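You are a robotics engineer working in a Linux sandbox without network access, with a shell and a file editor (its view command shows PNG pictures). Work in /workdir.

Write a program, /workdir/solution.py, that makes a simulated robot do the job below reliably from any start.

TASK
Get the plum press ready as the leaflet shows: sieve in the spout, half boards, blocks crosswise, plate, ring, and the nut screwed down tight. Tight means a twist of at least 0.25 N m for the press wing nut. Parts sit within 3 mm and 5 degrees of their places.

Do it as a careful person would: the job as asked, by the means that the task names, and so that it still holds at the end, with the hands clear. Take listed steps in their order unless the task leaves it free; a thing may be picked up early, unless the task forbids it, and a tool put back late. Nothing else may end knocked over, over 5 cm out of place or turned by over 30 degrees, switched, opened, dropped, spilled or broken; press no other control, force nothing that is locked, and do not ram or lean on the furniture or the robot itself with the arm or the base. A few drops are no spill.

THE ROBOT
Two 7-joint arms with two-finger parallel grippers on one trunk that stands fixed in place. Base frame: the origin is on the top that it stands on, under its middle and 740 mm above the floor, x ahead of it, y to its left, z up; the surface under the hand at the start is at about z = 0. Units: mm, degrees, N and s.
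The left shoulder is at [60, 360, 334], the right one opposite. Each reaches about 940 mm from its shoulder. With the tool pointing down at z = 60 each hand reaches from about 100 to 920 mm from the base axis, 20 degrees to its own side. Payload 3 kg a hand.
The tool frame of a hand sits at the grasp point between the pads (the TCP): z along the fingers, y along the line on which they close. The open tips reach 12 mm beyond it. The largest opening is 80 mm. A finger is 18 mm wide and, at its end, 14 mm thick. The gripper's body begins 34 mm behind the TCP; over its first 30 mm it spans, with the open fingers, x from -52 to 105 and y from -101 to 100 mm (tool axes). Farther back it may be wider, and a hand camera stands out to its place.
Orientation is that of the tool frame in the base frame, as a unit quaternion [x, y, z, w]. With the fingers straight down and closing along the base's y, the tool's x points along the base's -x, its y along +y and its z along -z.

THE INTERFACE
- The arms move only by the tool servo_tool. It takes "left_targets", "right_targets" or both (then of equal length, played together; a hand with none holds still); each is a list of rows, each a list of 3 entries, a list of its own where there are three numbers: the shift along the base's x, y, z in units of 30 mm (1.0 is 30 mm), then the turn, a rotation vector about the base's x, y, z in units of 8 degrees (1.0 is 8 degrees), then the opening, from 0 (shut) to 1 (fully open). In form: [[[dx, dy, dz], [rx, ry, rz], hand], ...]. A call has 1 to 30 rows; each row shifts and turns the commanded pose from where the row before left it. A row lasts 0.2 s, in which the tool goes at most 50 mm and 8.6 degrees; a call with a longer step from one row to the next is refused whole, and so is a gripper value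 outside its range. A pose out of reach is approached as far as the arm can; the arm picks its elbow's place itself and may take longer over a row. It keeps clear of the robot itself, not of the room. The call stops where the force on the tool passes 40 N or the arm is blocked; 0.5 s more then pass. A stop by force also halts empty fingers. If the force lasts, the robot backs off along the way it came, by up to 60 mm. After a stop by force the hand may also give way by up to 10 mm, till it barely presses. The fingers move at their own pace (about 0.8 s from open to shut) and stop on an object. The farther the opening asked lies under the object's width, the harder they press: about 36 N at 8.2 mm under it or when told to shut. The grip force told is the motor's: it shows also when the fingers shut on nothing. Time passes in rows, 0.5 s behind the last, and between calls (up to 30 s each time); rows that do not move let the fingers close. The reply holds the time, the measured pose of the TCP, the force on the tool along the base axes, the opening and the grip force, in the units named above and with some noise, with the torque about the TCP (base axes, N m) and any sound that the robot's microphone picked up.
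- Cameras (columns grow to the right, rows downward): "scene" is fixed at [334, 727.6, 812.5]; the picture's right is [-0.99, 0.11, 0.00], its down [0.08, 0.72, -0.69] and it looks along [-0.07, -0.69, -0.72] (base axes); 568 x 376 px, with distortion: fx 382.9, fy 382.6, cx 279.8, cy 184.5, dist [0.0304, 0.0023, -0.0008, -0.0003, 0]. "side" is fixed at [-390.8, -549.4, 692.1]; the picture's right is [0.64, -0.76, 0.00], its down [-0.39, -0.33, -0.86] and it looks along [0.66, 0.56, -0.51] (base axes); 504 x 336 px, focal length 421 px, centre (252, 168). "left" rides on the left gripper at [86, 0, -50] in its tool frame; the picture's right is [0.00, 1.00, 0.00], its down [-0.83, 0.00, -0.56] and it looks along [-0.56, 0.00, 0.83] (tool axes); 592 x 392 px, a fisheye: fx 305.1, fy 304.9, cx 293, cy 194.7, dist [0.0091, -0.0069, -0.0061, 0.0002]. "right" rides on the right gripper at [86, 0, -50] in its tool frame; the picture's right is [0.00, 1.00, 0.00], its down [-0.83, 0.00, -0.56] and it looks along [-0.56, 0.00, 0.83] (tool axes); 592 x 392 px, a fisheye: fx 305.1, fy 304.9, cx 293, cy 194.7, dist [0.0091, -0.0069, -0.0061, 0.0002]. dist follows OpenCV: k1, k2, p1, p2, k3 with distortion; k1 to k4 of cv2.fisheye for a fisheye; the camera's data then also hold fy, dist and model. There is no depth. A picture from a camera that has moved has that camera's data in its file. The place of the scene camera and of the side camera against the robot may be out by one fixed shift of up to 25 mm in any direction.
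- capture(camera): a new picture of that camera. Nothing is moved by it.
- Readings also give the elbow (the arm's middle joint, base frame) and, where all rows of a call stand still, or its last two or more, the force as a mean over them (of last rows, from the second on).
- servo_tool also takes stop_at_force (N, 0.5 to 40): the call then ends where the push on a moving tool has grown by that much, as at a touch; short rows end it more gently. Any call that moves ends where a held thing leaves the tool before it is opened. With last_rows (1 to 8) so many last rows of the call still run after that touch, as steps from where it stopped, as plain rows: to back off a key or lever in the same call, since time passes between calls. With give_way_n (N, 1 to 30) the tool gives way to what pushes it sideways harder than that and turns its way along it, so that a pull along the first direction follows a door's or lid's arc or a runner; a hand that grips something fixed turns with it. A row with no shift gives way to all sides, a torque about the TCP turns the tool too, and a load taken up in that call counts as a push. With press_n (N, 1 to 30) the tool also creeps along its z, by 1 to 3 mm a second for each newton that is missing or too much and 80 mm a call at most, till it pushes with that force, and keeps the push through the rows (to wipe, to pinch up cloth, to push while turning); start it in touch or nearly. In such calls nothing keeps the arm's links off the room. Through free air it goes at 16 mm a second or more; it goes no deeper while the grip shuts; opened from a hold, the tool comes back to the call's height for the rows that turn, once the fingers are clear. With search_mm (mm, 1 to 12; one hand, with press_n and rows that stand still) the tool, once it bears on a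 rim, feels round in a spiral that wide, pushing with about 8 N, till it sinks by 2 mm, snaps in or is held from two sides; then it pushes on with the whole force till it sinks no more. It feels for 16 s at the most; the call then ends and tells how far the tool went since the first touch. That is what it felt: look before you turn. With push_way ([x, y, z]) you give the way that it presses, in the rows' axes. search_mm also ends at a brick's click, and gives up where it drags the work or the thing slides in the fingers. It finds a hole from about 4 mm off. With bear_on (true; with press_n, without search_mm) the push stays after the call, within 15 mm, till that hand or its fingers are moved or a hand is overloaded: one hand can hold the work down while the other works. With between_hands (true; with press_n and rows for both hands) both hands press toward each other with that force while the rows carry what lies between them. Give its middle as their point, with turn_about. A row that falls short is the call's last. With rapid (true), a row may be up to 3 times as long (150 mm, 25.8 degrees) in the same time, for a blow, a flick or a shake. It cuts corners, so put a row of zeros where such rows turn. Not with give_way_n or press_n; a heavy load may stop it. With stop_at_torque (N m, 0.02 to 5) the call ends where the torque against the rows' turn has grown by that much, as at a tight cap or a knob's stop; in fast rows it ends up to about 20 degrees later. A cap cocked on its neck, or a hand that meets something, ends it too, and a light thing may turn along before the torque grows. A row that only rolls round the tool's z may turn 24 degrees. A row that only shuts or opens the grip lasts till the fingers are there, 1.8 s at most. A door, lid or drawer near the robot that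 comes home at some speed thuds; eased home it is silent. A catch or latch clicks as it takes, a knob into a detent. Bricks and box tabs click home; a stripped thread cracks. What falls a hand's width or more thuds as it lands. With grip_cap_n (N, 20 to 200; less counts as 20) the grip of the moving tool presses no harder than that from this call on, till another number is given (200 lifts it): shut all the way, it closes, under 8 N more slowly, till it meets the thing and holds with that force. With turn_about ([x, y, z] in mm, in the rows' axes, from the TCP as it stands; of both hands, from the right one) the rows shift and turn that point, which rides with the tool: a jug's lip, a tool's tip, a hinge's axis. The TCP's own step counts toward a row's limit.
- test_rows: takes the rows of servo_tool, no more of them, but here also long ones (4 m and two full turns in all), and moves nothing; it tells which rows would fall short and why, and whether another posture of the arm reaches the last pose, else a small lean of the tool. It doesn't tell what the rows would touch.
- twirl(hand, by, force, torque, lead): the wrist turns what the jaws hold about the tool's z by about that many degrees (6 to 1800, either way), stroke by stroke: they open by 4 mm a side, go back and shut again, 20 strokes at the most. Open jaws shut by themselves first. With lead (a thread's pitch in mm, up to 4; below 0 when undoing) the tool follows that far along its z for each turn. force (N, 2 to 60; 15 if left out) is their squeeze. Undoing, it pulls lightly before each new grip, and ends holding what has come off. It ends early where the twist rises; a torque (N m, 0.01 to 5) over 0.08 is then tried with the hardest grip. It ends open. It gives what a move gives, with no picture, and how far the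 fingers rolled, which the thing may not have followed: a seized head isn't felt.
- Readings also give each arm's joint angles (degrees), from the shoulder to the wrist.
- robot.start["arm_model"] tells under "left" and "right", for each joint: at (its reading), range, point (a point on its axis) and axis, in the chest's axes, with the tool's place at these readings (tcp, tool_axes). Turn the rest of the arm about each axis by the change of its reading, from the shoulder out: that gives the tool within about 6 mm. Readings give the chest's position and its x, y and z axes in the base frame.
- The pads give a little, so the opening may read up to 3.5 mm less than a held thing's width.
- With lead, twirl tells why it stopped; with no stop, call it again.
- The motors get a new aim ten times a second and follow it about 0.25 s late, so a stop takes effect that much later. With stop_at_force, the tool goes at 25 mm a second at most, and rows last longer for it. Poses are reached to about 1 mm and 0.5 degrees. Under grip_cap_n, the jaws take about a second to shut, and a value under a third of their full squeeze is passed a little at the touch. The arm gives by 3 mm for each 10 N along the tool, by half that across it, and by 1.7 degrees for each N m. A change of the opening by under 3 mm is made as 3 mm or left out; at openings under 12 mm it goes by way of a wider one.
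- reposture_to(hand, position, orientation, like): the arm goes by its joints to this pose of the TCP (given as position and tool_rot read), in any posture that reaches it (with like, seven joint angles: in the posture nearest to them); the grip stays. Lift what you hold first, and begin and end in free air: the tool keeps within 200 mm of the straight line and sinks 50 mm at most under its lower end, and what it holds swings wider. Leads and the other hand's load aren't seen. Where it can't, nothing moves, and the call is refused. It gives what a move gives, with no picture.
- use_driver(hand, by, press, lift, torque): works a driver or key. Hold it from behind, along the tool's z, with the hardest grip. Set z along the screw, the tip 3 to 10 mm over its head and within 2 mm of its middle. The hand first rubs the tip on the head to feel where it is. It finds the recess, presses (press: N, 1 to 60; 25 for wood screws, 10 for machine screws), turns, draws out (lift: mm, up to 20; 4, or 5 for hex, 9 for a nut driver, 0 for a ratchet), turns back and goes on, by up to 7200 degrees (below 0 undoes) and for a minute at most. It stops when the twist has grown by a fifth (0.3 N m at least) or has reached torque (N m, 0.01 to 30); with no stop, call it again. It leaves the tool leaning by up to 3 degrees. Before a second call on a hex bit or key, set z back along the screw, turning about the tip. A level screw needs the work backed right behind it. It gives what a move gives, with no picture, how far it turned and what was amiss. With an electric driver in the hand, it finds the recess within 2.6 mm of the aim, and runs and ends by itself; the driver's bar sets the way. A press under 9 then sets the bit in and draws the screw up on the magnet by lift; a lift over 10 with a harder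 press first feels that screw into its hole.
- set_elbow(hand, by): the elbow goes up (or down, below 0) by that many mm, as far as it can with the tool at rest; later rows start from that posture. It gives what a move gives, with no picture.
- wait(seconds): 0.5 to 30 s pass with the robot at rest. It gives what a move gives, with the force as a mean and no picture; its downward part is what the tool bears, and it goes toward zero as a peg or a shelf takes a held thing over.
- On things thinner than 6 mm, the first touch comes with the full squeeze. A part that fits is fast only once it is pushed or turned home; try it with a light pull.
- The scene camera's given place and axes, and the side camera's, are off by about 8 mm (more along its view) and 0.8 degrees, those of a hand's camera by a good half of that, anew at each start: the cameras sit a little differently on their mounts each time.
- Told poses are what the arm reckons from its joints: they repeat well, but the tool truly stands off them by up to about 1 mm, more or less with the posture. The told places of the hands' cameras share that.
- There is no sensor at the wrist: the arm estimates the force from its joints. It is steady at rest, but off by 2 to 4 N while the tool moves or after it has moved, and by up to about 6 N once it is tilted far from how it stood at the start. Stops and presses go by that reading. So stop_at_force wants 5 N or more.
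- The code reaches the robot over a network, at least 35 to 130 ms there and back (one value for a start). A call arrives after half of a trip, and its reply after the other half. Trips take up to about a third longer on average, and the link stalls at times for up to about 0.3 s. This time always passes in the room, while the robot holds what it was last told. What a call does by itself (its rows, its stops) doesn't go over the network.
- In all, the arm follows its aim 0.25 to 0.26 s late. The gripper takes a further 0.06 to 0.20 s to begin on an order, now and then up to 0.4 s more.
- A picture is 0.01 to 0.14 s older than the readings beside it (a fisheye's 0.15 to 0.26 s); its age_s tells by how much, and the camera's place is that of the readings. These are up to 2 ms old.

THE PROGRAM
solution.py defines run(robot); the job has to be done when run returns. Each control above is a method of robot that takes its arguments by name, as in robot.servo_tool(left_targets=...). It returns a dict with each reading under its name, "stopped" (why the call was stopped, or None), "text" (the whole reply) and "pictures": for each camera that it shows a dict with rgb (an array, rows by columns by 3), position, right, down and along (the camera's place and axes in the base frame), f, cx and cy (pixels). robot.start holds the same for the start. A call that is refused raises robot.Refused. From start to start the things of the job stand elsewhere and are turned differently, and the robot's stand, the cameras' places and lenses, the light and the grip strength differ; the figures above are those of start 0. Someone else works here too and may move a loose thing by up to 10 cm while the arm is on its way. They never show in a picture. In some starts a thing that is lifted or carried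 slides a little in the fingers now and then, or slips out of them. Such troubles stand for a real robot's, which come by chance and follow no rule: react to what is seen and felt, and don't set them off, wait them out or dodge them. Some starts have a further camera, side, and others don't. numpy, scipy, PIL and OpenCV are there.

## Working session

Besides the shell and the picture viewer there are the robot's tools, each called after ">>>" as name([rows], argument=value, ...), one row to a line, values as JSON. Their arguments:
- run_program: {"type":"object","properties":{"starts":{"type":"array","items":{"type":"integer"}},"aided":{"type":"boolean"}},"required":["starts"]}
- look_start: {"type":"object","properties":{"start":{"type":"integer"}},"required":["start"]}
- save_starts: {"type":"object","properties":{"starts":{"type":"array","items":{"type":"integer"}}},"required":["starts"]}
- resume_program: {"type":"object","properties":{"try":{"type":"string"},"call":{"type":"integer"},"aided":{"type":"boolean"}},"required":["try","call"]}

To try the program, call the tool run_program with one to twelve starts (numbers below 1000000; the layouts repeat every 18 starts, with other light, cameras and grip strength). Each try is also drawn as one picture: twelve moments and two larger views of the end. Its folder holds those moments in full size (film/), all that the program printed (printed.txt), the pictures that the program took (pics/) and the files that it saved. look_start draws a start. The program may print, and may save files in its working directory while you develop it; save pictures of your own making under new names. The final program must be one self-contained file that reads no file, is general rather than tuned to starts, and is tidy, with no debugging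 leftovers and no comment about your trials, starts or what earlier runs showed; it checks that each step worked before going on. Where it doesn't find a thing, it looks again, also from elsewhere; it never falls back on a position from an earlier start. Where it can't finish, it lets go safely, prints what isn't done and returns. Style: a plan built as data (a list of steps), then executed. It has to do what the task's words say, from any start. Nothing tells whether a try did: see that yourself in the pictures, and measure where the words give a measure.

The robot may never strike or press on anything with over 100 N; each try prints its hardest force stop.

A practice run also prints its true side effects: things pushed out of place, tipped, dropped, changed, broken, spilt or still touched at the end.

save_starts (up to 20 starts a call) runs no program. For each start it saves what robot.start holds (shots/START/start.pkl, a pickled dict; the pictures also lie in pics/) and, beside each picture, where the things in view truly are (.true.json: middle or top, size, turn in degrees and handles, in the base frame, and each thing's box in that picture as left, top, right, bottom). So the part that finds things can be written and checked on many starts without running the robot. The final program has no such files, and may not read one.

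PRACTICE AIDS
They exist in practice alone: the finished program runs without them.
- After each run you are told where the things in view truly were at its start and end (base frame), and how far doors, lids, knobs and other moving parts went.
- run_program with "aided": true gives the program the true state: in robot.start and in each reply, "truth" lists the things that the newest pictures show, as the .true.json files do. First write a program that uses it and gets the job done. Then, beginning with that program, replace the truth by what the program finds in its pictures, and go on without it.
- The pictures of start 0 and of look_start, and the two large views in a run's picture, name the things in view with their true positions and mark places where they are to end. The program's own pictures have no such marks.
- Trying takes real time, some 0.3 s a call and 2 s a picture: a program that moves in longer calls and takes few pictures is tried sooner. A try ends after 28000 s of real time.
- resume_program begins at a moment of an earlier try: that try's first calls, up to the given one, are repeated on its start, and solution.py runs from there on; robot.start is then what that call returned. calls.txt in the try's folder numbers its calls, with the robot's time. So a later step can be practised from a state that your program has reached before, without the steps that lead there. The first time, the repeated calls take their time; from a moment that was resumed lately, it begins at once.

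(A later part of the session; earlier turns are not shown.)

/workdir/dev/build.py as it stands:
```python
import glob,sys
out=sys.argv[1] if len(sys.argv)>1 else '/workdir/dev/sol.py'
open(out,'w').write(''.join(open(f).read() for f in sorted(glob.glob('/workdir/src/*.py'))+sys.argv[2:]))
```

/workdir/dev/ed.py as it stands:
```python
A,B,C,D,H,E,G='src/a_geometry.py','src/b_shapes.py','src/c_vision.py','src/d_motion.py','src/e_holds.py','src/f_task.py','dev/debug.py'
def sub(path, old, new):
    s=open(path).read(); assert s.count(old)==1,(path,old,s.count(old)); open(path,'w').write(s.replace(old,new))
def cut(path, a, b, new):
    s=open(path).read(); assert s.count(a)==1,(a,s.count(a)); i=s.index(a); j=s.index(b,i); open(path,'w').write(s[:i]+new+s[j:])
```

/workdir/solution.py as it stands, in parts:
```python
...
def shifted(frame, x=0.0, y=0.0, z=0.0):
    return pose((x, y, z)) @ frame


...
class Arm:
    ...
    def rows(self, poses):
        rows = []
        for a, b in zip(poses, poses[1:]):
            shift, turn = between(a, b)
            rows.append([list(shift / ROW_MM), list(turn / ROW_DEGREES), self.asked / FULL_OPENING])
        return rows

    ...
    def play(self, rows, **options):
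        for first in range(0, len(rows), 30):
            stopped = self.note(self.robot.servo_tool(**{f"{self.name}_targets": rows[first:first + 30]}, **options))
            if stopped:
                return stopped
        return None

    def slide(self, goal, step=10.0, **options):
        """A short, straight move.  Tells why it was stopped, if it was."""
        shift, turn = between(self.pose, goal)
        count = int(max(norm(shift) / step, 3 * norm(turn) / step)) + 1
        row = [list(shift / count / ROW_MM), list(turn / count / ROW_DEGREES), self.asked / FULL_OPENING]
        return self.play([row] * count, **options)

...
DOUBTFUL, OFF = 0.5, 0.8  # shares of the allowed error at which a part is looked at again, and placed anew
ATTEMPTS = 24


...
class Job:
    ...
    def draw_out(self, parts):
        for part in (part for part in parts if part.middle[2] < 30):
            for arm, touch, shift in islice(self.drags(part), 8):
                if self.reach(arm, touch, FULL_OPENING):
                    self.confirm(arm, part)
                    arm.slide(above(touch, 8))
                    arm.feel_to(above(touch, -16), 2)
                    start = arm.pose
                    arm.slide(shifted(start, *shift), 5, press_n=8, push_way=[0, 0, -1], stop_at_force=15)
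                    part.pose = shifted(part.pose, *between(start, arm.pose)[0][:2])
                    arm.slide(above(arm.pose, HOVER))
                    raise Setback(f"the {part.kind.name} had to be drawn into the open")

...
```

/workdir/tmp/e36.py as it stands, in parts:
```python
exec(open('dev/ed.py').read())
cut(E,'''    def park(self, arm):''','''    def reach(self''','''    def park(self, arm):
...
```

>>> run_program(starts=[173,176,178,3,7], aided=true)

```text
start 173: the program ran to its end; ended at 435 s after 167 calls; force stops 0; side effects: none; picture: runs/042_start173/film.png
truly, at the start (base frame, mm): half board middle [178.0, -275.0, 14.0], turned -87.0 degrees; half board middle [455.0, -330.0, 14.0], turned -98.0 degrees; notched block middle [376.0, -27.0, 11.0], turned 10.0 degrees; notched block middle [212.0, 62.0, 11.0], turned 9.0 degrees; notched block middle [147.0, 118.0, 11.0], turned -4.0 degrees; notched block middle [404.0, 31.0, 11.0], turned -3.0 degrees; notched block middle [282.0, 113.0, 11.0], turned 2.0 degrees; notched block middle [295.0, 198.0, 11.0], turned 36.0 degrees; pressure plate middle [162.0, -485.0, 11.0], turned -74.0 degrees; thrust ring middle [318.0, -483.0, 5.0], turned -114.0 degrees; juice sieve middle [370.0, -392.0, 15.0], turned -75.0 degrees; press wing nut middle [573.0, -261.0, 12.0], turned -69.0 degrees; press leaflet middle [623.0, 27.0, 133.0], turned -90.0 degrees
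truly, at the end (base frame, mm): half board middle [193.0, -297.0, 14.0], turned -99.0 degrees; half board middle [456.0, -362.0, 14.0], turned -98.0 degrees; notched block middle [376.0, -27.0, 11.0], turned 10.0 degrees; notched block middle [212.0, 62.0, 11.0], turned 9.0 degrees; notched block middle [147.0, 118.0, 11.0], turned -4.0 degrees; notched block middle [404.0, 31.0, 11.0], turned -3.0 degrees; notched block middle [311.0, 125.0, 11.0], turned 2.0 degrees; notched block middle [309.0, 230.0, 11.0], turned 36.0 degrees; pressure plate middle [138.0, -509.0, 11.0], turned -74.0 degrees; thrust ring middle [305.0, -514.0, 5.0], turned -114.0 degrees; juice sieve middle [347.0, -394.0, 19.0], turned -90.0 degrees; press wing nut middle [543.0, -274.0, 12.0], turned -69.0 degrees; press leaflet middle [623.0, 27.0, 133.0], turned -90.0 degrees; enamel beaker middle [233.0, -150.0, 26.0], turned -90.0 degrees
sieve  into the open tilt/roll [ 18. -22.] shift 36 miss (array([11., -1.]), 71)
board  into the open tilt/roll [ 50. -31.] shift 65 miss (array([-12.,  38.]), 0)
ring  into the open tilt/roll [44. -2.] shift 36 miss (array([-1.,  1.]), 0)
board  into the open tilt/roll [ 16. -11.] shift 35 miss (array([-2.,  1.]), 0)
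plate  into the open tilt/roll [52. -3.] shift 36 miss (array([-2.,  1.]), 0)
nut  into the open tilt/roll [ 46. -12.] shift 34 miss (array([-1., -1.]), 0)
block  into the open tilt/roll [44. -0.] shift 35 miss (array([0., 0.]), 0)
block  into the open tilt/roll [23.  7.] shift 34 miss (array([-2., -1.]), 0)
quit

start 176: the program ran to its end; ended at 504 s after 185 calls; force stops 0; side effects: none; picture: runs/042_start176/film.png
truly, at the start (base frame, mm): half board middle [248.0, -25.0, 14.0], turned -122.0 degrees; half board middle [357.0, -64.0, 14.0], turned -87.0 degrees; notched block middle [193.0, 248.0, 11.0], turned -29.0 degrees; notched block middle [277.0, 339.0, 11.0], turned -23.0 degrees; notched block middle [217.0, 416.0, 11.0], turned 0.0 degrees; notched block middle [472.0, 205.0, 11.0], turned 25.0 degrees; notched block middle [464.0, 318.0, 11.0], turned -13.0 degrees; notched block middle [377.0, 441.0, 11.0], turned -21.0 degrees; pressure plate middle [159.0, -155.0, 11.0], turned -90.0 degrees; thrust ring middle [288.0, -167.0, 5.0], turned -75.0 degrees; juice sieve middle [463.0, -26.0, 15.0], turned -79.0 degrees; press wing nut middle [471.0, 56.0, 12.0], turned -73.0 degrees
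truly, at the end (base frame, mm): half board middle [219.0, -38.0, 14.0], turned -122.0 degrees; half board middle [344.0, -94.0, 14.0], turned -87.0 degrees; notched block middle [95.0, 153.0, 11.0], turned -35.0 degrees; notched block middle [277.0, 339.0, 11.0], turned -23.0 degrees; notched block middle [219.0, 415.0, 11.0], turned 0.0 degrees; notched block middle [472.0, 205.0, 11.0], turned 25.0 degrees; notched block middle [464.0, 318.0, 11.0], turned -13.0 degrees; notched block middle [377.0, 441.0, 11.0], turned -21.0 degrees; pressure plate middle [161.0, -156.0, 11.0], turned -90.0 degrees; thrust ring middle [287.0, -201.0, 5.0], turned -75.0 degrees; juice sieve middle [465.0, -41.0, 15.0], turned -86.0 degrees; press wing nut middle [477.0, 50.0, 12.0], turned -77.0 degrees; enamel beaker middle [233.0, 150.0, 26.0], turned -90.0 degrees; press leaflet middle [666.0, 415.0, 133.0], turned -93.0 degrees
board  into the open tilt/roll [ 32. -13.] shift 32 miss (array([0., 1.]), 0)
board  into the open tilt/roll [ 28. -12.] shift 33 miss (array([2., 1.]), 0)
ring  into the open tilt/roll [ 22. -11.] shift 34 miss (array([1., 1.]), 0)
plate  into the open tilt/roll [41. -9.] shift 1 miss (array([2., 0.]), 0)
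sieve  into the open tilt/roll [12. -6.] shift 36 miss (array([ 4., 21.]), 0)
nut  into the open tilt/roll [45.  0.] shift 34 miss (array([-18.,  18.]), 0)
block  into the open tilt/roll [ 15. -42.] shift 140 miss (array([0., 6.]), 0)
block  into the open tilt/roll [54.  2.] shift 34 miss (array([-30.,  11.]), 0)
quit

start 178: the program ran to its end; ended at 457 s after 174 calls; force stops 0; side effects: none; picture: runs/042_start178/film.png
truly, at the start (base frame, mm): half board middle [66.0, -140.0, 14.0], turned -121.0 degrees; half board middle [441.0, -74.0, 14.0], turned -54.0 degrees; notched block middle [165.0, 85.0, 11.0], turned 0.0 degrees; notched block middle [104.0, 132.0, 11.0], turned 0.0 degrees; notched block middle [154.0, 222.0, 11.0], turned 9.0 degrees; notched block middle [402.0, 177.0, 11.0], turned 3.0 degrees; notched block middle [371.0, 238.0, 11.0], turned 4.0 degrees; notched block middle [308.0, 350.0, 11.0], turned -18.0 degrees; pressure plate middle [206.0, -366.0, 11.0], turned -125.0 degrees; thrust ring middle [259.0, -238.0, 5.0], turned -111.0 degrees; juice sieve middle [417.0, -324.0, 15.0], turned -55.0 degrees; press wing nut middle [441.0, -193.0, 12.0], turned -84.0 degrees; press leaflet middle [623.0, 368.0, 133.0], turned -88.0 degrees
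truly, at the end (base frame, mm): half board middle [80.0, -169.0, 14.0], turned -121.0 degrees; half board middle [476.0, -74.0, 14.0], turned -54.0 degrees; notched block middle [165.0, 85.0, 11.0], turned 0.0 degrees; notched block middle [104.0, 132.0, 11.0], turned 0.0 degrees; notched block middle [187.0, 222.0, 11.0], turned 8.0 degrees; notched block middle [402.0, 177.0, 11.0], turned 3.0 degrees; notched block middle [385.0, 269.0, 11.0], turned 3.0 degrees; notched block middle [308.0, 350.0, 11.0], turned -18.0 degrees; pressure plate middle [228.0, -386.0, 11.0], turned -125.0 degrees; thrust ring middle [295.0, -238.0, 5.0], turned -111.0 degrees; juice sieve middle [393.0, -335.0, 15.0], turned -61.0 degrees; press wing nut middle [443.0, -226.0, 12.0], turned -84.0 degrees; enamel beaker middle [183.0, 0.0, 26.0], turned -90.0 degrees; press leaflet middle [623.0, 368.0, 133.0], turned -88.0 degrees
ring  into the open tilt/roll [ 34. -17.] shift 35 miss (array([ 2., -1.]), 0)
board  into the open tilt/roll [45.  7.] shift 36 miss (array([-1., -0.]), 0)
board  into the open tilt/roll [39. -4.] shift 31 miss (array([1., 0.]), 0)
plate  into the open tilt/roll [52. -4.] shift 26 miss (array([ 4., -2.]), 0)
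sieve  into the open tilt/roll [41. -5.] shift 21 miss (array([-4., -4.]), 0)
nut  into the open tilt/roll [ 9. 20.] shift 33 miss (array([1., 0.]), 0)
block  into the open tilt/roll [  1. -28.] shift 35 miss (array([-1., -1.]), 0)
block  into the open tilt/roll [54. 30.] shift 35 miss (array([-3., -0.]), 0)
quit

start 3: the program ran to its end; ended at 425 s after 165 calls; force stops 0; side effects: none; picture: runs/042_start3/film.png
truly, at the start (base frame, mm): half board middle [218.0, -268.0, 14.0], turned -60.0 degrees; half board middle [362.0, -184.0, 14.0], turned -113.0 degrees; notched block middle [251.0, 105.0, 11.0], turned -26.0 degrees; notched block middle [219.0, 198.0, 11.0], turned -9.0 degrees; notched block middle [199.0, 273.0, 11.0], turned -1.0 degrees; notched block middle [433.0, 126.0, 11.0], turned -4.0 degrees; notched block middle [346.0, 189.0, 11.0], turned 20.0 degrees; notched block middle [358.0, 293.0, 11.0], turned 24.0 degrees; pressure plate middle [276.0, -448.0, 11.0], turned -113.0 degrees; thrust ring middle [382.0, -362.0, 5.0], turned -63.0 degrees; juice sieve middle [472.0, -276.0, 15.0], turned -125.0 degrees; press wing nut middle [500.0, -180.0, 12.0], turned -101.0 degrees; press leaflet middle [651.0, 182.0, 133.0], turned -74.0 degrees
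truly, at the end (base frame, mm): half board middle [219.0, -276.0, 14.0], turned -60.0 degrees; half board middle [362.0, -219.0, 14.0], turned -113.0 degrees; notched block middle [251.0, 105.0, 11.0], turned -26.0 degrees; notched block middle [219.0, 198.0, 11.0], turned -9.0 degrees; notched block middle [199.0, 273.0, 11.0], turned -1.0 degrees; notched block middle [433.0, 126.0, 11.0], turned -4.0 degrees; notched block middle [378.0, 202.0, 11.0], turned 20.0 degrees; notched block middle [336.0, 317.0, 11.0], turned 24.0 degrees; pressure plate middle [264.0, -477.0, 11.0], turned -103.0 degrees; thrust ring middle [396.0, -392.0, 5.0], turned -63.0 degrees; juice sieve middle [479.0, -310.0, 20.0], turned -148.0 degrees; press wing nut middle [535.0, -180.0, 12.0], turned -102.0 degrees; enamel beaker middle [233.0, -50.0, 26.0], turned -90.0 degrees; press leaflet middle [651.0, 182.0, 133.0], turned -74.0 degrees
ring  into the open tilt/roll [ 21. -14.] shift 35 miss (array([-1.,  4.]), 0)
board  into the open tilt/roll [ 53. -10.] shift 6 miss (array([-0., -0.]), 0)
board  into the open tilt/roll [54. -4.] shift 35 miss (array([-1.,  1.]), 0)
sieve  into the open tilt/roll [13. -8.] shift 36 miss (array([-9.,  0.]), 70)
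plate  into the open tilt/roll [ 49. -24.] shift 35 miss (array([-0.,  4.]), 0)
nut  into the open tilt/roll [44. -4.] shift 35 miss (array([-1.,  2.]), 0)
block  into the open tilt/roll [43.  0.] shift 35 miss (array([ 0., -1.]), 0)
block  into the open tilt/roll [ 17. -25.] shift 36 miss (array([-1.,  0.]), 0)
quit

start 7: the program ran to its end; ended at 430 s after 163 calls; force stops 0; side effects: none; picture: runs/042_start7/film.png
truly, at the start (base frame, mm): half board middle [145.0, 31.0, 14.0], turned -58.0 degrees; half board middle [445.0, 11.0, 14.0], turned -98.0 degrees; notched block middle [187.0, 254.0, 11.0], turned 31.0 degrees; notched block middle [279.0, 337.0, 11.0], turned -15.0 degrees; notched block middle [221.0, 398.0, 11.0], turned -1.0 degrees; notched block middle [409.0, 285.0, 11.0], turned -18.0 degrees; notched block middle [384.0, 398.0, 11.0], turned 4.0 degrees; notched block middle [381.0, 483.0, 11.0], turned 19.0 degrees; pressure plate middle [143.0, -163.0, 11.0], turned -78.0 degrees; thrust ring middle [292.0, -139.0, 5.0], turned -108.0 degrees; juice sieve middle [442.0, -154.0, 15.0], turned -89.0 degrees; press wing nut middle [561.0, 98.0, 12.0], turned -94.0 degrees; press leaflet middle [650.0, 465.0, 133.0], turned -102.0 degrees
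truly, at the end (base frame, mm): half board middle [114.0, 18.0, 14.0], turned -58.0 degrees; half board middle [476.0, -3.0, 14.0], turned -99.0 degrees; notched block middle [160.0, 191.0, 11.0], turned 31.0 degrees; notched block middle [279.0, 337.0, 11.0], turned -15.0 degrees; notched block middle [253.0, 411.0, 11.0], turned -2.0 degrees; notched block middle [409.0, 285.0, 11.0], turned -18.0 degrees; notched block middle [384.0, 398.0, 11.0], turned 4.0 degrees; notched block middle [381.0, 483.0, 11.0], turned 19.0 degrees; pressure plate middle [144.0, -194.0, 11.0], turned -81.0 degrees; thrust ring middle [285.0, -157.0, 5.0], turned -109.0 degrees; juice sieve middle [414.0, -162.0, 15.0], turned -82.0 degrees; press wing nut middle [561.0, 98.0, 12.0], turned -94.0 degrees; enamel beaker middle [233.0, 150.0, 26.0], turned -90.0 degrees; press leaflet middle [650.0, 465.0, 133.0], turned -102.0 degrees
ring  into the open tilt/roll [23. 14.] shift 14 miss (array([-2., -4.]), 0)
board  into the open tilt/roll [ 42. -10.] shift 34 miss (array([ 0., -0.]), 0)
board  into the open tilt/roll [ 31. -11.] shift 34 miss (array([0., 1.]), 0)
sieve  into the open tilt/roll [27. 10.] shift 32 miss (array([2., 5.]), 0)
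plate  into the open tilt/roll [ 51. -14.] shift 30 miss (array([ 1., -1.]), 0)
block  into the open tilt/roll [ 9. -5.] shift 68 miss (array([0., 0.]), 0)
block  into the open tilt/roll [49.  8.] shift 35 miss (array([-0., -1.]), 0)
quit
```

```bash
cd /workdir && echo 176; tail -n 16 runs/042_start176/debug.txt | cut -c1-260; echo; grep -n -B7 -A4 "fit plate" runs/042_start176/debug.txt | tail -n 22 | cut -c1-260; echo 173; grep -A9 -m1 "fit board .*\[ *14[0-9]" runs/042_start173/debug.txt | cut -c1-260; echo 3; grep -A9 "fit board .* at \[ *19" runs/042_start3/debug.txt | cut -c1-260 | head -12
```

```text
176
[160 434]   slide right err [-1.9 -3.3  6.5 -0.2 -0.  -0.2] F [1.  0.2 2.6] w 79.9 stopped in row 11 (right hand): the force on the tool changed by as much as was asked; the commanded pose now lies on the row's line, as far along as the tool got
[161 434]   STOPPED servo_tool stopped in row 3 (right hand): the force on the tool changed by as much as was asked; the commanded pose now lies on the row's line, as far along as the tool got [('right', array([231., 269.,  62.]), array([  51.,   42.,   29.,  
[161 435]   slide right err [-2.1 -3.3  6.4 -0.4  0.3 -0.2] F [ 0.6 -0.8  2.8] w 79.9 stopped in row 3 (right hand): the force on the tool changed by as much as was asked; the commanded pose now lies on the row's line, as far along as the tool got
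[162 442]   slide right err [ 0.3  0.6  0.1  0.5 -0.3  0.1] F [2.6 1.  8.6] w 78.9 None
[167 445]    fit block  0.65 moved [ 0.1 -1.6 -0.5  0.   0.  -5.1] at [ 95.1 151.4  -1. ]  pic 167
[172 487]   travel right [381.  -4. 400.   4.  20.   0.] err [-0.5 -0.6  0.1  0.3 -0.2 -0.1] q [  5. -19.  -8. 126.  -3.  93.  -2.]
[174 491]   travel left [156.  38.  82.  12.  54.   2.] err [ 0.1  0.2 -0.2  0.   0.   0. ] q [-21.   8. -20. 162.   8.  65.   0.]
[174 491]   REACH left [156.  38.  37.  12.  54.   2.] opening 80.0
[176 492]    fit block  0.77 moved [-0.6  0.6  0.2  0.   0.   0.2] at [216.2 417.1   0.2] pic 176 best of 4
[178 494]   STOPPED servo_tool stopped in row 7 (left hand): the force on the tool changed by as much as was asked; the commanded pose now lies on the row's line, as far along as the tool got [('left', array([183., 457.,  37.]), array([-22.,  19., -17., 160., 
[178 496]   slide left err [ 0.3  0.8 15.6 -0.2 -0.1  0.1] F [ 0.5 -2.3 -1.6] w 79.9 stopped in row 7 (left hand): the force on the tool changed by as much as was asked; the commanded pose now lies on the row's line, as far along as the tool got
[179 496]   STOPPED servo_tool stopped in row 3 (left hand): the force on the tool changed by as much as was asked; the commanded pose now lies on the row's line, as far along as the tool got [('left', array([183., 456.,  37.]), array([-22.,  19., -17., 160., 
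[179 497]   slide left err [-0.1  0.3 15.5 -0.3 -0.1  0.2] F [ 2.7 -0.9  0.1] w 79.9 stopped in row 3 (left hand): the force on the tool changed by as much as was asked; the commanded pose now lies on the row's line, as far along as the tool got
[180 499]   slide left err [ 0.2 -0.2 -3.2  0.3  0.1 -0.1] F [-0.7 -1.  -2.2] w 79.9 None
[185 503]    fit block  0.81 moved [-0.7  1.1 -0.1  0.   0.  -0.1] at [218.3 416.1   0.1]  pic 185
[185 503] END cpu 557

53-[99 225]   slide right err [-0.5  1.9 14.2  0.   0.   0.1] F [ 0.7 -0.1  2.7] w 79.9 stopped in row 8 (right hand): the force on the tool changed by as much as was asked; the commanded pose now lies on the row's line, as far along as the tool got
54-[100 225]   STOPPED servo_tool stopped in row 3 (right hand): the force on the tool changed by as much as was asked; the commanded pose now lies on the row's line, as far along as the tool got [('right', array([ 316., -210.,   31.]), array([ 24.,  14.,   8.
55-[100 226]   slide right err [-0.7  2.1 14.2  0.   0.   0.1] F [ 0.9 -0.1  1.8] w 79.9 stopped in row 3 (right hand): the force on the tool changed by as much as was asked; the commanded pose now lies on the row's line, as far along as the tool got
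56-[101 228]   slide right err [-0.4  0.9 -0.6  0.4  0.3  0.2] F [0.2 3.3 6.9] w 79.9 None
57-[106 232]    fit ring  0.84 moved [-1.7 -1.2 -0.1  0.   0.   0. ] at [ 285.3 -202.2   -0.1]  pic 106
58-[108 264]   travel right [222.  50.  87. -14.  41.  -9.] err [-0.4 -0.  -0.   0.  -0.2  0.4] q [ 32.   4.  18. 159.  -2.  58.  12.]
59-[108 264]   REACH right [221.  49.  42. -13.  41.  -9.] opening 80.0
60:[110 265]    fit plate  0.89 moved [-0.7 -0.1  0.1  0.   0.   0. ] at [ 158.4 -156.     0.1] pic 110 
61-[112 267]   STOPPED servo_tool stopped in row 6 (right hand): the force on the tool changed by as much as was asked; the commanded pose now lies on the row's line, as far along as the tool got [('right', array([ 206., -193.,   42.]), array([ 31.,  14.,  16.
62-[112 268]   slide right err [-1.4  1.7 15.7 -0.   0.1  0.1] F [ 1.3 -0.1  0.7] w 79.9 stopped in row 6 (right hand): the force on the tool changed by as much as was asked; the commanded pose now lies on the row's line, as far along as the tool got
63-[113 268]   STOPPED servo_tool stopped in row 2 (right hand): the force on the tool changed by as much as was asked; the commanded pose now lies on the row's line, as far along as the tool got [('right', array([ 206., -193.,   42.]), array([ 31.,  14.,  16.
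64-[113 270]   slide right err [-1.3  1.7 15.6  0.   0.3  0.1] F [ 0.7 -0.6  0.2] w 79.9 stopped in row 2 (right hand): the force on the tool changed by as much as was asked; the commanded pose now lies on the row's line, as far along as the tool got
65-[114 270]   STOPPED servo_tool stopped in row 2 (right hand): the force on the tool changed by as much as was asked; the commanded pose now lies on the row's line, as far along as the tool got [('right', array([ 207., -194.,   42.]), array([ 31.,  14.,  16.
66-[114 270]   slide right err [-31.6  13.   -0.2   0.1   0.1   0.1] F [ 0.7 -0.8  0.8] w 79.9 stopped in row 2 (right hand): the force on the tool changed by as much as was asked; the commanded pose now lies on the row's line, as far along as the tool got
67:[119 274]    fit plate  0.88 moved [-1.2 -0.5 -0.1  0.   0.   0. ] at [ 159.8 -156.5    0. ]  pic 119
68-[121 307]   travel right [491.  36.  93. -33.  12.  -6.] err [-0.1  0.9 -0.5  0.2  0.2  0.3] q [ 27.  21.   8. 128.  -2.  45.  33.]
69-[121 307]   REACH right [489.  35.  48. -33.  12.  -6.] opening 80.0
70-[123 308]    fit sieve  0.91 moved [-1.  -0.6 -0.4  0.   0.   0. ] at [461.2 -26.8  -0.4] pic 123 
71-[125 310]   STOPPED servo_tool stopped in row 8 (right hand): the force on the tool changed by as much as was asked; the commanded pose now lies on the row's line, as far along as the tool got [('right', array([461., -79.,  46.]), array([ 27.,  27.,   7., 1
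173
[77 151]    fit board  0.92 moved [-0.8 -0.1 -0.2  0.   0.  -0. ] at [ 148.3 -276.1   -0.2] pic 77 
[79 153]   STOPPED servo_tool stopped in row 7 (right hand): the force on the tool changed by as much as was asked; the commanded pose now lies on the row's line, as far along as the tool got [('right', array([ 192., -364.,   46.]), array([ 20.,  16., -12., 16
[79 155]   slide right err [ 0.1  4.2 15.   0.3  0.3  0.2] F [ 0.9 -1.1 -0.1] w 79.9 stopped in row 7 (right hand): the force on the tool changed by as much as was asked; the commanded pose now lies on the row's line, as far along as the tool got
[80 155]   STOPPED servo_tool stopped in row 3 (right hand): the force on the tool changed by as much as was asked; the commanded pose now lies on the row's line, as far along as the tool got [('right', array([ 192., -363.,   45.]), array([ 20.,  17., -12., 16
[80 156]   slide right err [ 0.1  4.5 14.7  0.5  0.4  0.2] F [ 1.  -1.   0.6] w 79.9 stopped in row 3 (right hand): the force on the tool changed by as much as was asked; the commanded pose now lies on the row's line, as far along as the tool got
[81 156]   STOPPED servo_tool stopped in row 16 (right hand): the force on the tool changed by as much as was asked; the commanded pose now lies on the row's line, as far along as the tool got [('right', array([ 217., -424.,   31.]), array([ 16.,  22., -19., 1
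[81 160]   slide right err [-15.1  36.6 -13.9   0.1  -0.3  -0. ] F [ 1.3 -0.8 -0.5] w 79.9 stopped in row 16 (right hand): the force on the tool changed by as much as was asked; the commanded pose now lies on the row's line, as far along as the tool got
[86 163]    fit board  0.75 moved [  1.6   5.9  -0.1   0.    0.  -11. ] at [ 163.1 -292.5   -0.3]  pic 86
[88 195]   travel right [282. -36.  70.  -4.  44.  -2.] err [-0.4  0.1 -0.7 -0.2  0.4 -0.1] q [ -4.  18. -29. 146.  10.  64.  -5.]
[88 195]   REACH right [282. -36.  25.  -4.  44.  -2.] opening 80.0
3
[76 146]    fit board  0.95 moved [-0.5  0.3 -0.2  0.   0.   0. ] at [ 191.6 -284.4   -0.2] pic 76 
[78 148]   STOPPED servo_tool stopped in row 6 (right hand): the force on the tool changed by as much as was asked; the commanded pose now lies on the row's line, as far along as the tool got [('right', array([ 237., -322.,   48.]), array([  4.,  17.,   7., 15
[78 150]   slide right err [ 0.   1.9 15.6  0.2  0.2  0.1] F [ 0.9 -0.1 -1.5] w 80.0 stopped in row 6 (right hand): the force on the tool changed by as much as was asked; the commanded pose now lies on the row's line, as far along as the tool got
[79 150]   STOPPED servo_tool stopped in row 3 (right hand): the force on the tool changed by as much as was asked; the commanded pose now lies on the row's line, as far along as the tool got [('right', array([ 237., -322.,   48.]), array([  4.,  17.,   7., 15
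[79 151]   slide right err [ 0.3  2.2 15.6  0.2  0.1  0.1] F [ 0.5 -0.2 -0.9] w 80.0 stopped in row 3 (right hand): the force on the tool changed by as much as was asked; the commanded pose now lies on the row's line, as far along as the tool got
[80 151]   STOPPED servo_tool stopped in row 3 (right hand): the force on the tool changed by as much as was asked; the commanded pose now lies on the row's line, as far along as the tool got [('right', array([ 238., -329.,   47.]), array([  3.,  17.,   6., 15
[80 152]   slide right err [ 0.4 28.2 -0.8  0.7  0.   0. ] F [ 1.3  1.3 -2.9] w 80.0 stopped in row 3 (right hand): the force on the tool changed by as much as was asked; the commanded pose now lies on the row's line, as far along as the tool got
[85 155]    fit board  0.95 moved [ 0.7 -1.5 -0.1  0.   0.   0.1] at [ 192.3 -293.1   -0.2]  pic 85
[87 187]   travel right [305.  25.  89. -66.  55.  -4.] err [ 0.2  0.3 -0.4  0.2  0.3 -0. ] q [ -1.  16.   7. 146.  35.  68.  17.]
[87 187]   REACH right [303.  24.  44. -66.  55.  -4.] opening 80.0
[89 188]    fit board  0.95 moved [-0.1 -0.  -0.1  0.   0.   0.1] at [ 333.8 -172.7   -0.1] pic 89 
[91 190]   STOPPED servo_tool stopped in row 7 (right hand): the force on the tool changed by as much as was asked; the commanded pose now lies on the row's line, as far along as the tool got [('right', array([ 337., -234.,   44.]), array([ -1.,  23.,   7., 14
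```

```bash
cd /workdir && python - <<'E'
exec(open('dev/ed.py').read())
sub(E,'''                    start = arm.pose
                    arm.slide(shifted(start, *shift), 5, press_n=8, push_way=[0, 0, -1], stop_at_force=15)
''','''                    arm.play(arm.rows([arm.pose] * 6), **BEARING_DOWN)
                    start = arm.pose
                    arm.slide(shifted(start, *shift), 5, stop_at_force=18, **BEARING_DOWN)
''')
sub(E,'''ATTEMPTS = 24
''','''BEARING_DOWN = {"press_n": 12, "push_way": [0, 0, -1]}  # how a fingertip bears on a part that it draws along
ATTEMPTS = 24
''')
E
python dev/build.py solution.py dev/debug.py dev/exp_drag2.py
```

```text
(no output)
```

>>> run_program(starts=[173,176,178,3,7], aided=true)

```text
start 173: the program ran to its end; ended at 446 s after 179 calls; force stops 0; side effects: none; picture: runs/043_start173/film.png
truly, at the start (base frame, mm): half board middle [178.0, -275.0, 14.0], turned -87.0 degrees; half board middle [455.0, -330.0, 14.0], turned -98.0 degrees; notched block middle [376.0, -27.0, 11.0], turned 10.0 degrees; notched block middle [212.0, 62.0, 11.0], turned 9.0 degrees; notched block middle [147.0, 118.0, 11.0], turned -4.0 degrees; notched block middle [404.0, 31.0, 11.0], turned -3.0 degrees; notched block middle [282.0, 113.0, 11.0], turned 2.0 degrees; notched block middle [295.0, 198.0, 11.0], turned 36.0 degrees; pressure plate middle [162.0, -485.0, 11.0], turned -74.0 degrees; thrust ring middle [318.0, -483.0, 5.0], turned -114.0 degrees; juice sieve middle [370.0, -392.0, 15.0], turned -75.0 degrees; press wing nut middle [573.0, -261.0, 12.0], turned -69.0 degrees; press leaflet middle [623.0, 27.0, 133.0], turned -90.0 degrees
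truly, at the end (base frame, mm): half board middle [181.0, -284.0, 14.0], turned -87.0 degrees; half board middle [457.0, -364.0, 14.0], turned -98.0 degrees; notched block middle [376.0, -27.0, 11.0], turned 10.0 degrees; notched block middle [212.0, 62.0, 11.0], turned 9.0 degrees; notched block middle [147.0, 118.0, 11.0], turned -4.0 degrees; notched block middle [404.0, 31.0, 11.0], turned -3.0 degrees; notched block middle [314.0, 125.0, 11.0], turned 2.0 degrees; notched block middle [308.0, 228.0, 11.0], turned 36.0 degrees; pressure plate middle [139.0, -508.0, 11.0], turned -74.0 degrees; thrust ring middle [305.0, -516.0, 5.0], turned -114.0 degrees; juice sieve middle [337.0, -398.0, 15.0], turned -71.0 degrees; press wing nut middle [568.0, -263.0, 12.0], turned -69.0 degrees; press leaflet middle [623.0, 27.0, 133.0], turned -90.0 degrees; enamel beaker middle [233.0, -150.0, 26.0], turned -90.0 degrees
sieve  into the open tilt/roll [ 36. -11.] shift 34 miss (array([-1., -5.]), 0)
ring  into the open tilt/roll [46. 15.] shift 35 miss (array([-3., -1.]), 0)
board  into the open tilt/roll [33. -7.] shift 35 miss (array([-1., -1.]), 0)
board  into the open tilt/roll [ 43. -34.] shift 6 miss (array([-0., -3.]), 0)
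plate  into the open tilt/roll [ 52. -18.] shift 35 miss (array([-1.,  1.]), 0)
nut  into the open tilt/roll [54. -6.] shift 34 miss (array([24.,  9.]), 0)
block  into the open tilt/roll [ 28. -17.] shift 35 miss (array([-1.,  1.]), 0)
block  into the open tilt/roll [53.  9.] shift 33 miss (array([-0., -1.]), 0)
quit

start 176: the program ran to its end; ended at 511 s after 193 calls; force stops 0; side effects: none; picture: runs/043_start176/film.png
truly, at the start (base frame, mm): half board middle [248.0, -25.0, 14.0], turned -122.0 degrees; half board middle [357.0, -64.0, 14.0], turned -87.0 degrees; notched block middle [193.0, 248.0, 11.0], turned -29.0 degrees; notched block middle [277.0, 339.0, 11.0], turned -23.0 degrees; notched block middle [217.0, 416.0, 11.0], turned 0.0 degrees; notched block middle [472.0, 205.0, 11.0], turned 25.0 degrees; notched block middle [464.0, 318.0, 11.0], turned -13.0 degrees; notched block middle [377.0, 441.0, 11.0], turned -21.0 degrees; pressure plate middle [159.0, -155.0, 11.0], turned -90.0 degrees; thrust ring middle [288.0, -167.0, 5.0], turned -75.0 degrees; juice sieve middle [463.0, -26.0, 15.0], turned -79.0 degrees; press wing nut middle [471.0, 56.0, 12.0], turned -73.0 degrees
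truly, at the end (base frame, mm): half board middle [217.0, -40.0, 14.0], turned -122.0 degrees; half board middle [345.0, -94.0, 14.0], turned -87.0 degrees; notched block middle [120.0, 175.0, 11.0], turned -31.0 degrees; notched block middle [277.0, 339.0, 11.0], turned -23.0 degrees; notched block middle [248.0, 403.0, 11.0], turned 0.0 degrees; notched block middle [472.0, 205.0, 11.0], turned 25.0 degrees; notched block middle [464.0, 318.0, 11.0], turned -13.0 degrees; notched block middle [377.0, 441.0, 11.0], turned -21.0 degrees; pressure plate middle [172.0, -183.0, 11.0], turned -90.0 degrees; thrust ring middle [288.0, -199.0, 5.0], turned -75.0 degrees; juice sieve middle [461.0, -49.0, 19.0], turned -52.0 degrees; press wing nut middle [484.0, 27.0, 12.0], turned -75.0 degrees; enamel beaker middle [233.0, 150.0, 26.0], turned -90.0 degrees; press leaflet middle [666.0, 415.0, 133.0], turned -93.0 degrees
board  into the open tilt/roll [30. -7.] shift 33 miss (array([0., 2.]), 0)
board  into the open tilt/roll [ 31. -15.] shift 33 miss (array([ 0., -1.]), 0)
plate  into the open tilt/roll [ 42. -21.] shift 32 miss (array([1., 2.]), 0)
ring  into the open tilt/roll [24. -9.] shift 33 miss (array([0., 2.]), 0)
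sieve  into the open tilt/roll [ 18. -10.] shift 36 miss (array([ 0., 14.]), 71)
nut  into the open tilt/roll [31.  3.] shift 33 miss (array([-1.,  2.]), 0)
block  into the open tilt/roll [ 21. -42.] shift 105 miss (array([-0.,  2.]), 0)
block  into the open tilt/roll [52. 16.] shift 34 miss (array([ 0., -0.]), 0)
quit

start 178: the program ran to its end; ended at 458 s after 180 calls; force stops 0; side effects: none; picture: runs/043_start178/film.png
truly, at the start (base frame, mm): half board middle [66.0, -140.0, 14.0], turned -121.0 degrees; half board middle [441.0, -74.0, 14.0], turned -54.0 degrees; notched block middle [165.0, 85.0, 11.0], turned 0.0 degrees; notched block middle [104.0, 132.0, 11.0], turned 0.0 degrees; notched block middle [154.0, 222.0, 11.0], turned 9.0 degrees; notched block middle [402.0, 177.0, 11.0], turned 3.0 degrees; notched block middle [371.0, 238.0, 11.0], turned 4.0 degrees; notched block middle [308.0, 350.0, 11.0], turned -18.0 degrees; pressure plate middle [206.0, -366.0, 11.0], turned -125.0 degrees; thrust ring middle [259.0, -238.0, 5.0], turned -111.0 degrees; juice sieve middle [417.0, -324.0, 15.0], turned -55.0 degrees; press wing nut middle [441.0, -193.0, 12.0], turned -84.0 degrees; press leaflet middle [623.0, 368.0, 133.0], turned -88.0 degrees
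truly, at the end (base frame, mm): half board middle [79.0, -171.0, 14.0], turned -121.0 degrees; half board middle [476.0, -74.0, 14.0], turned -55.0 degrees; notched block middle [165.0, 85.0, 11.0], turned 0.0 degrees; notched block middle [104.0, 132.0, 11.0], turned 0.0 degrees; notched block middle [188.0, 222.0, 11.0], turned 9.0 degrees; notched block middle [402.0, 177.0, 11.0], turned 3.0 degrees; notched block middle [385.0, 269.0, 11.0], turned 4.0 degrees; notched block middle [308.0, 350.0, 11.0], turned -18.0 degrees; pressure plate middle [219.0, -396.0, 11.0], turned -125.0 degrees; thrust ring middle [284.0, -261.0, 5.0], turned -112.0 degrees; juice sieve middle [382.0, -340.0, 15.0], turned -55.0 degrees; press wing nut middle [466.0, -216.0, 12.0], turned -84.0 degrees; enamel beaker middle [183.0, 0.0, 26.0], turned -90.0 degrees; press leaflet middle [623.0, 368.0, 133.0], turned -88.0 degrees
ring  into the open tilt/roll [ 37. -11.] shift 34 miss (array([ 1., -0.]), 0)
board  into the open tilt/roll [30. -6.] shift 32 miss (array([ 0., -0.]), 0)
board  into the open tilt/roll [42. 13.] shift 35 miss (array([ 1., -1.]), 0)
plate  into the open tilt/roll [ 51. -12.] shift 34 miss (array([0., 0.]), 0)
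nut  into the open tilt/roll [27. -6.] shift 33 miss (array([ 2., -0.]), 0)
sieve  into the open tilt/roll [ 40. -10.] shift 33 miss (array([-4., -3.]), 0)
block  into the open tilt/roll [ 15. -35.] shift 35 miss (array([-1., -1.]), 0)
block  into the open tilt/roll [54. 19.] shift 34 miss (array([-1., -0.]), 0)
quit

start 3: the program ran to its end; ended at 436 s after 173 calls; force stops 1, the hardest at 40 N; side effects: none; picture: runs/043_start3/film.png
truly, at the start (base frame, mm): half board middle [218.0, -268.0, 14.0], turned -60.0 degrees; half board middle [362.0, -184.0, 14.0], turned -113.0 degrees; notched block middle [251.0, 105.0, 11.0], turned -26.0 degrees; notched block middle [219.0, 198.0, 11.0], turned -9.0 degrees; notched block middle [199.0, 273.0, 11.0], turned -1.0 degrees; notched block middle [433.0, 126.0, 11.0], turned -4.0 degrees; notched block middle [346.0, 189.0, 11.0], turned 20.0 degrees; notched block middle [358.0, 293.0, 11.0], turned 24.0 degrees; pressure plate middle [276.0, -448.0, 11.0], turned -113.0 degrees; thrust ring middle [382.0, -362.0, 5.0], turned -63.0 degrees; juice sieve middle [472.0, -276.0, 15.0], turned -125.0 degrees; press wing nut middle [500.0, -180.0, 12.0], turned -101.0 degrees; press leaflet middle [651.0, 182.0, 133.0], turned -74.0 degrees
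truly, at the end (base frame, mm): half board middle [218.0, -293.0, 14.0], turned -60.0 degrees; half board middle [363.0, -219.0, 14.0], turned -113.0 degrees; notched block middle [251.0, 105.0, 11.0], turned -26.0 degrees; notched block middle [219.0, 198.0, 11.0], turned -9.0 degrees; notched block middle [199.0, 273.0, 11.0], turned -1.0 degrees; notched block middle [433.0, 126.0, 11.0], turned -4.0 degrees; notched block middle [377.0, 202.0, 11.0], turned 20.0 degrees; notched block middle [336.0, 318.0, 11.0], turned 26.0 degrees; pressure plate middle [263.0, -478.0, 11.0], turned -114.0 degrees; thrust ring middle [396.0, -398.0, 5.0], turned -48.0 degrees; juice sieve middle [474.0, -278.0, 15.0], turned -125.0 degrees; press wing nut middle [536.0, -179.0, 12.0], turned -102.0 degrees; press leaflet middle [651.0, 182.0, 133.0], turned -74.0 degrees; enamel beaker middle [233.0, -50.0, 26.0], turned -90.0 degrees
ring  into the open tilt/roll [ 31. -18.] shift 35 miss (array([-0., -3.]), 0)
board  into the open tilt/roll [53. -1.] shift 35 miss (array([-1., 11.]), 0)
sieve  into the open tilt/roll [11. -9.] shift 3 miss (array([-0.,  2.]), 0)
board  into the open tilt/roll [46. -7.] shift 35 miss (array([-1.,  1.]), 0)
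plate  into the open tilt/roll [32. -4.] shift 34 miss (array([-1.,  2.]), 0)
nut  into the open tilt/roll [ 38. -15.] shift 35 miss (array([-0.,  2.]), 0)
block  into the open tilt/roll [34.  0.] shift 35 miss (array([1., 0.]), 0)
block  into the open tilt/roll [19.  9.] shift 35 miss (array([-0.,  0.]), 0)
quit

start 7: the program ran to its end; ended at 438 s after 169 calls; force stops 0; side effects: none; picture: runs/043_start7/film.png
truly, at the start (base frame, mm): half board middle [145.0, 31.0, 14.0], turned -58.0 degrees; half board middle [445.0, 11.0, 14.0], turned -98.0 degrees; notched block middle [187.0, 254.0, 11.0], turned 31.0 degrees; notched block middle [279.0, 337.0, 11.0], turned -15.0 degrees; notched block middle [221.0, 398.0, 11.0], turned -1.0 degrees; notched block middle [409.0, 285.0, 11.0], turned -18.0 degrees; notched block middle [384.0, 398.0, 11.0], turned 4.0 degrees; notched block middle [381.0, 483.0, 11.0], turned 19.0 degrees; pressure plate middle [143.0, -163.0, 11.0], turned -78.0 degrees; thrust ring middle [292.0, -139.0, 5.0], turned -108.0 degrees; juice sieve middle [442.0, -154.0, 15.0], turned -89.0 degrees; press wing nut middle [561.0, 98.0, 12.0], turned -94.0 degrees; press leaflet middle [650.0, 465.0, 133.0], turned -102.0 degrees
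truly, at the end (base frame, mm): half board middle [114.0, 19.0, 14.0], turned -58.0 degrees; half board middle [477.0, -3.0, 14.0], turned -102.0 degrees; notched block middle [160.0, 193.0, 11.0], turned 31.0 degrees; notched block middle [279.0, 337.0, 11.0], turned -15.0 degrees; notched block middle [254.0, 412.0, 11.0], turned -1.0 degrees; notched block middle [409.0, 285.0, 11.0], turned -18.0 degrees; notched block middle [384.0, 398.0, 11.0], turned 4.0 degrees; notched block middle [381.0, 483.0, 11.0], turned 19.0 degrees; pressure plate middle [143.0, -195.0, 11.0], turned -82.0 degrees; thrust ring middle [280.0, -168.0, 5.0], turned -109.0 degrees; juice sieve middle [402.0, -168.0, 15.0], turned -90.0 degrees; press wing nut middle [561.0, 98.0, 12.0], turned -94.0 degrees; enamel beaker middle [233.0, 150.0, 26.0], turned -90.0 degrees; press leaflet middle [650.0, 465.0, 133.0], turned -102.0 degrees
ring  into the open tilt/roll [ 31. -18.] shift 31 miss (array([1., 0.]), 0)
board  into the open tilt/roll [43. 15.] shift 35 miss (array([ 0., -0.]), 0)
sieve  into the open tilt/roll [30. 10.] shift 34 miss (array([-8., -1.]), 0)
board  into the open tilt/roll [ 26. -10.] shift 34 miss (array([1., 1.]), 0)
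plate  into the open tilt/roll [ 48. -10.] shift 33 miss (array([1., 2.]), 0)
block  into the open tilt/roll [ 7. -5.] shift 68 miss (array([1., 2.]), 0)
block  into the open tilt/roll [55.  6.] shift 35 miss (array([ 0., -0.]), 0)
quit
```

```bash
cd /workdir && echo 173; grep -A10 -m1 "fit board .*\[ *14[0-9]" runs/043_start173/debug.txt | sed 's/the force on the tool changed by as much as was asked; the commanded pose now lies on the row.s line, as far along as the tool got/FORCE/' | cut -c1-300; echo 3; grep -A10 -m1 "fit sieve .*best of\|fit sieve .*pic [89]" runs/043_start3/debug.txt | sed 's/the force on the tool changed by as much as was asked; the commanded pose now lies on the row.s line, as far along as the tool got/FORCE/' | cut -c1-330; grep -n "40 N\|passed" runs/043_start3/debug.txt | cut -c1-400
```

```text
173
[108 243]    fit board  0.96 moved [-1.   0.3 -0.2  0.   0.   0.2] at [ 148.2 -276.    -0.2] pic 108 
[110 244]   STOPPED servo_tool stopped in row 7 (right hand): FORCE [('right', array([ 183., -354.,   50.]), array([ 19.,  12., -11., 167.,  -1.,  54.,  29.]))]
[110 246]   slide right err [ 2.1  6.9 14.4  0.5 -0.1 -0. ] F [-0.4 -0.1  3.8] w 79.9 stopped in row 7 (right hand): FORCE
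[111 246]   STOPPED servo_tool stopped in row 3 (right hand): FORCE [('right', array([ 183., -355.,   50.]), array([ 19.,  12., -11., 167.,  -1.,  54.,  29.]))]
[111 247]   slide right err [ 2.2  6.8 14.3  0.5  0.2 -0. ] F [ 1.7 -1.4  2.2] w 79.9 stopped in row 3 (right hand): FORCE
[113 249]   STOPPED servo_tool stopped in row 3 (right hand): FORCE [('right', array([ 186., -361.,   50.]), array([ 18.,  12., -12., 167.,  -2.,  54.,  28.]))]
[113 250]   slide right err [-38.4  90.5   0.2   0.5   0.1   0.2] F [ 0.8 -1.   2.3] w 79.9 stopped in row 3 (right hand): FORCE
[118 254]    fit board  0.95 moved [ 1.6  0.7 -0.1  0.   0.   0. ] at [ 151.2 -284.7   -0.3]  pic 118
[120 286]   travel right [187. -59.  90.  10.  52. -19.] err [-0.4 -0.3  0.2 -0.   0.1 -0.1] q [ -8.   9. -35. 160. -11.  66.   4.]
[120 286]   REACH right [191. -61.  46.  12.  52. -19.] opening 80.0
[122 287]    fit plate  0.89 moved [-1.3 -1.3 -0.5  0.   0.   0. ] at [ 163.5 -484.8   -0.5] pic 122 
3
[91 191]    fit sieve  0.90 moved [-0.3 -0.4 -0.1  0.   0.   0. ] at [ 472.9 -277.8   -0.1] pic 91 
[93 192]   STOPPED servo_tool stopped in row 8 (right hand): FORCE [('right', array([ 467., -329.,   49.]), array([  4.,  18.,   2., 145., -17.,  32.,  22.]))]
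[93 194]   slide right err [ 0.4  1.9 13.6 -0.1 -0.2  0. ] F [-1.   0.2  2.1] w 80.0 stopped in row 8 (right hand): FORCE
[94 194]   STOPPED servo_tool stopped in row 3 (right hand): FORCE [('right', array([ 467., -330.,   49.]), array([  3.,  18.,   2., 145., -17.,  31.,  21.]))]
[94 196]   slide right err [ 0.5  1.6 13.5  0.3 -0.1  0.1] F [-0.8 -1.2 -1.7] w 80.0 stopped in row 3 (right hand): FORCE
[96 197]   STOPPED servo_tool stopped in row 3 (right hand): the force on the tool passed its limit at 40 N (the readings are from after the stop); the commanded pose is now the measured one [('right', array([ 470., -332.,   48.]), array([  2.,  18.,   2., 144., -16.,  31.,  19.]))]
[96 198]   slide right err [-11.9  29.7  -0.1   0.6   0.1   0. ] F [ 0.2  1.2 -0.3] w 80.0 stopped in row 3 (right hand): the force on the tool passed its limit at 40 N (the readings are from after the stop); the commanded pose is now the measured one
[101 202]    fit sieve  0.90 moved [ 1.  -1.1 -0.   0.   0.   0. ] at [ 475.  -279.1   -0.1]  pic 101
[103 234]   travel right [303.  23.  92. -58.  46.  -7.] err [-0.1  0.3  0.4 -0.3 -0.   0.3] q [ -0.  12.  10. 148.  25.  64.  22.]
[103 234]   REACH right [299.  22.  48. -58.  46.  -7.] opening 80.0
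[105 235]    fit board  0.91 moved [-0.  -0.1 -0.1  0.   0.  -0.1] at [ 333.9 -172.7   -0.1] pic 105 
54:[96 197]   STOPPED servo_tool stopped in row 3 (right hand): the force on the tool passed its limit at 40 N (the readings are from after the stop); the commanded pose is now the measured one [('right', array([ 470., -332.,   48.]), array([  2.,  18.,   2., 144., -16.,  31.,  19.]))]
55:[96 198]   slide right err [-11.9  29.7  -0.1   0.6   0.1   0. ] F [ 0.2  1.2 -0.3] w 80.0 stopped in row 3 (right hand): the force on the tool passed its limit at 40 N (the readings are from after the stop); the commanded pose is now the measured one
```

```bash
cd /workdir && python - <<'E'
exec(open('dev/ed.py').read())
sub(E,'arm.slide(shifted(start, *shift), 5, stop_at_force=18, **BEARING_DOWN)','arm.slide(shifted(start, *shift), 2.5, stop_at_force=15, **BEARING_DOWN)')
sub(E,'"press_n": 12','"press_n": 10')
E
python dev/build.py solution.py dev/debug.py dev/exp_drag2.py
```

```text
(no output)
```

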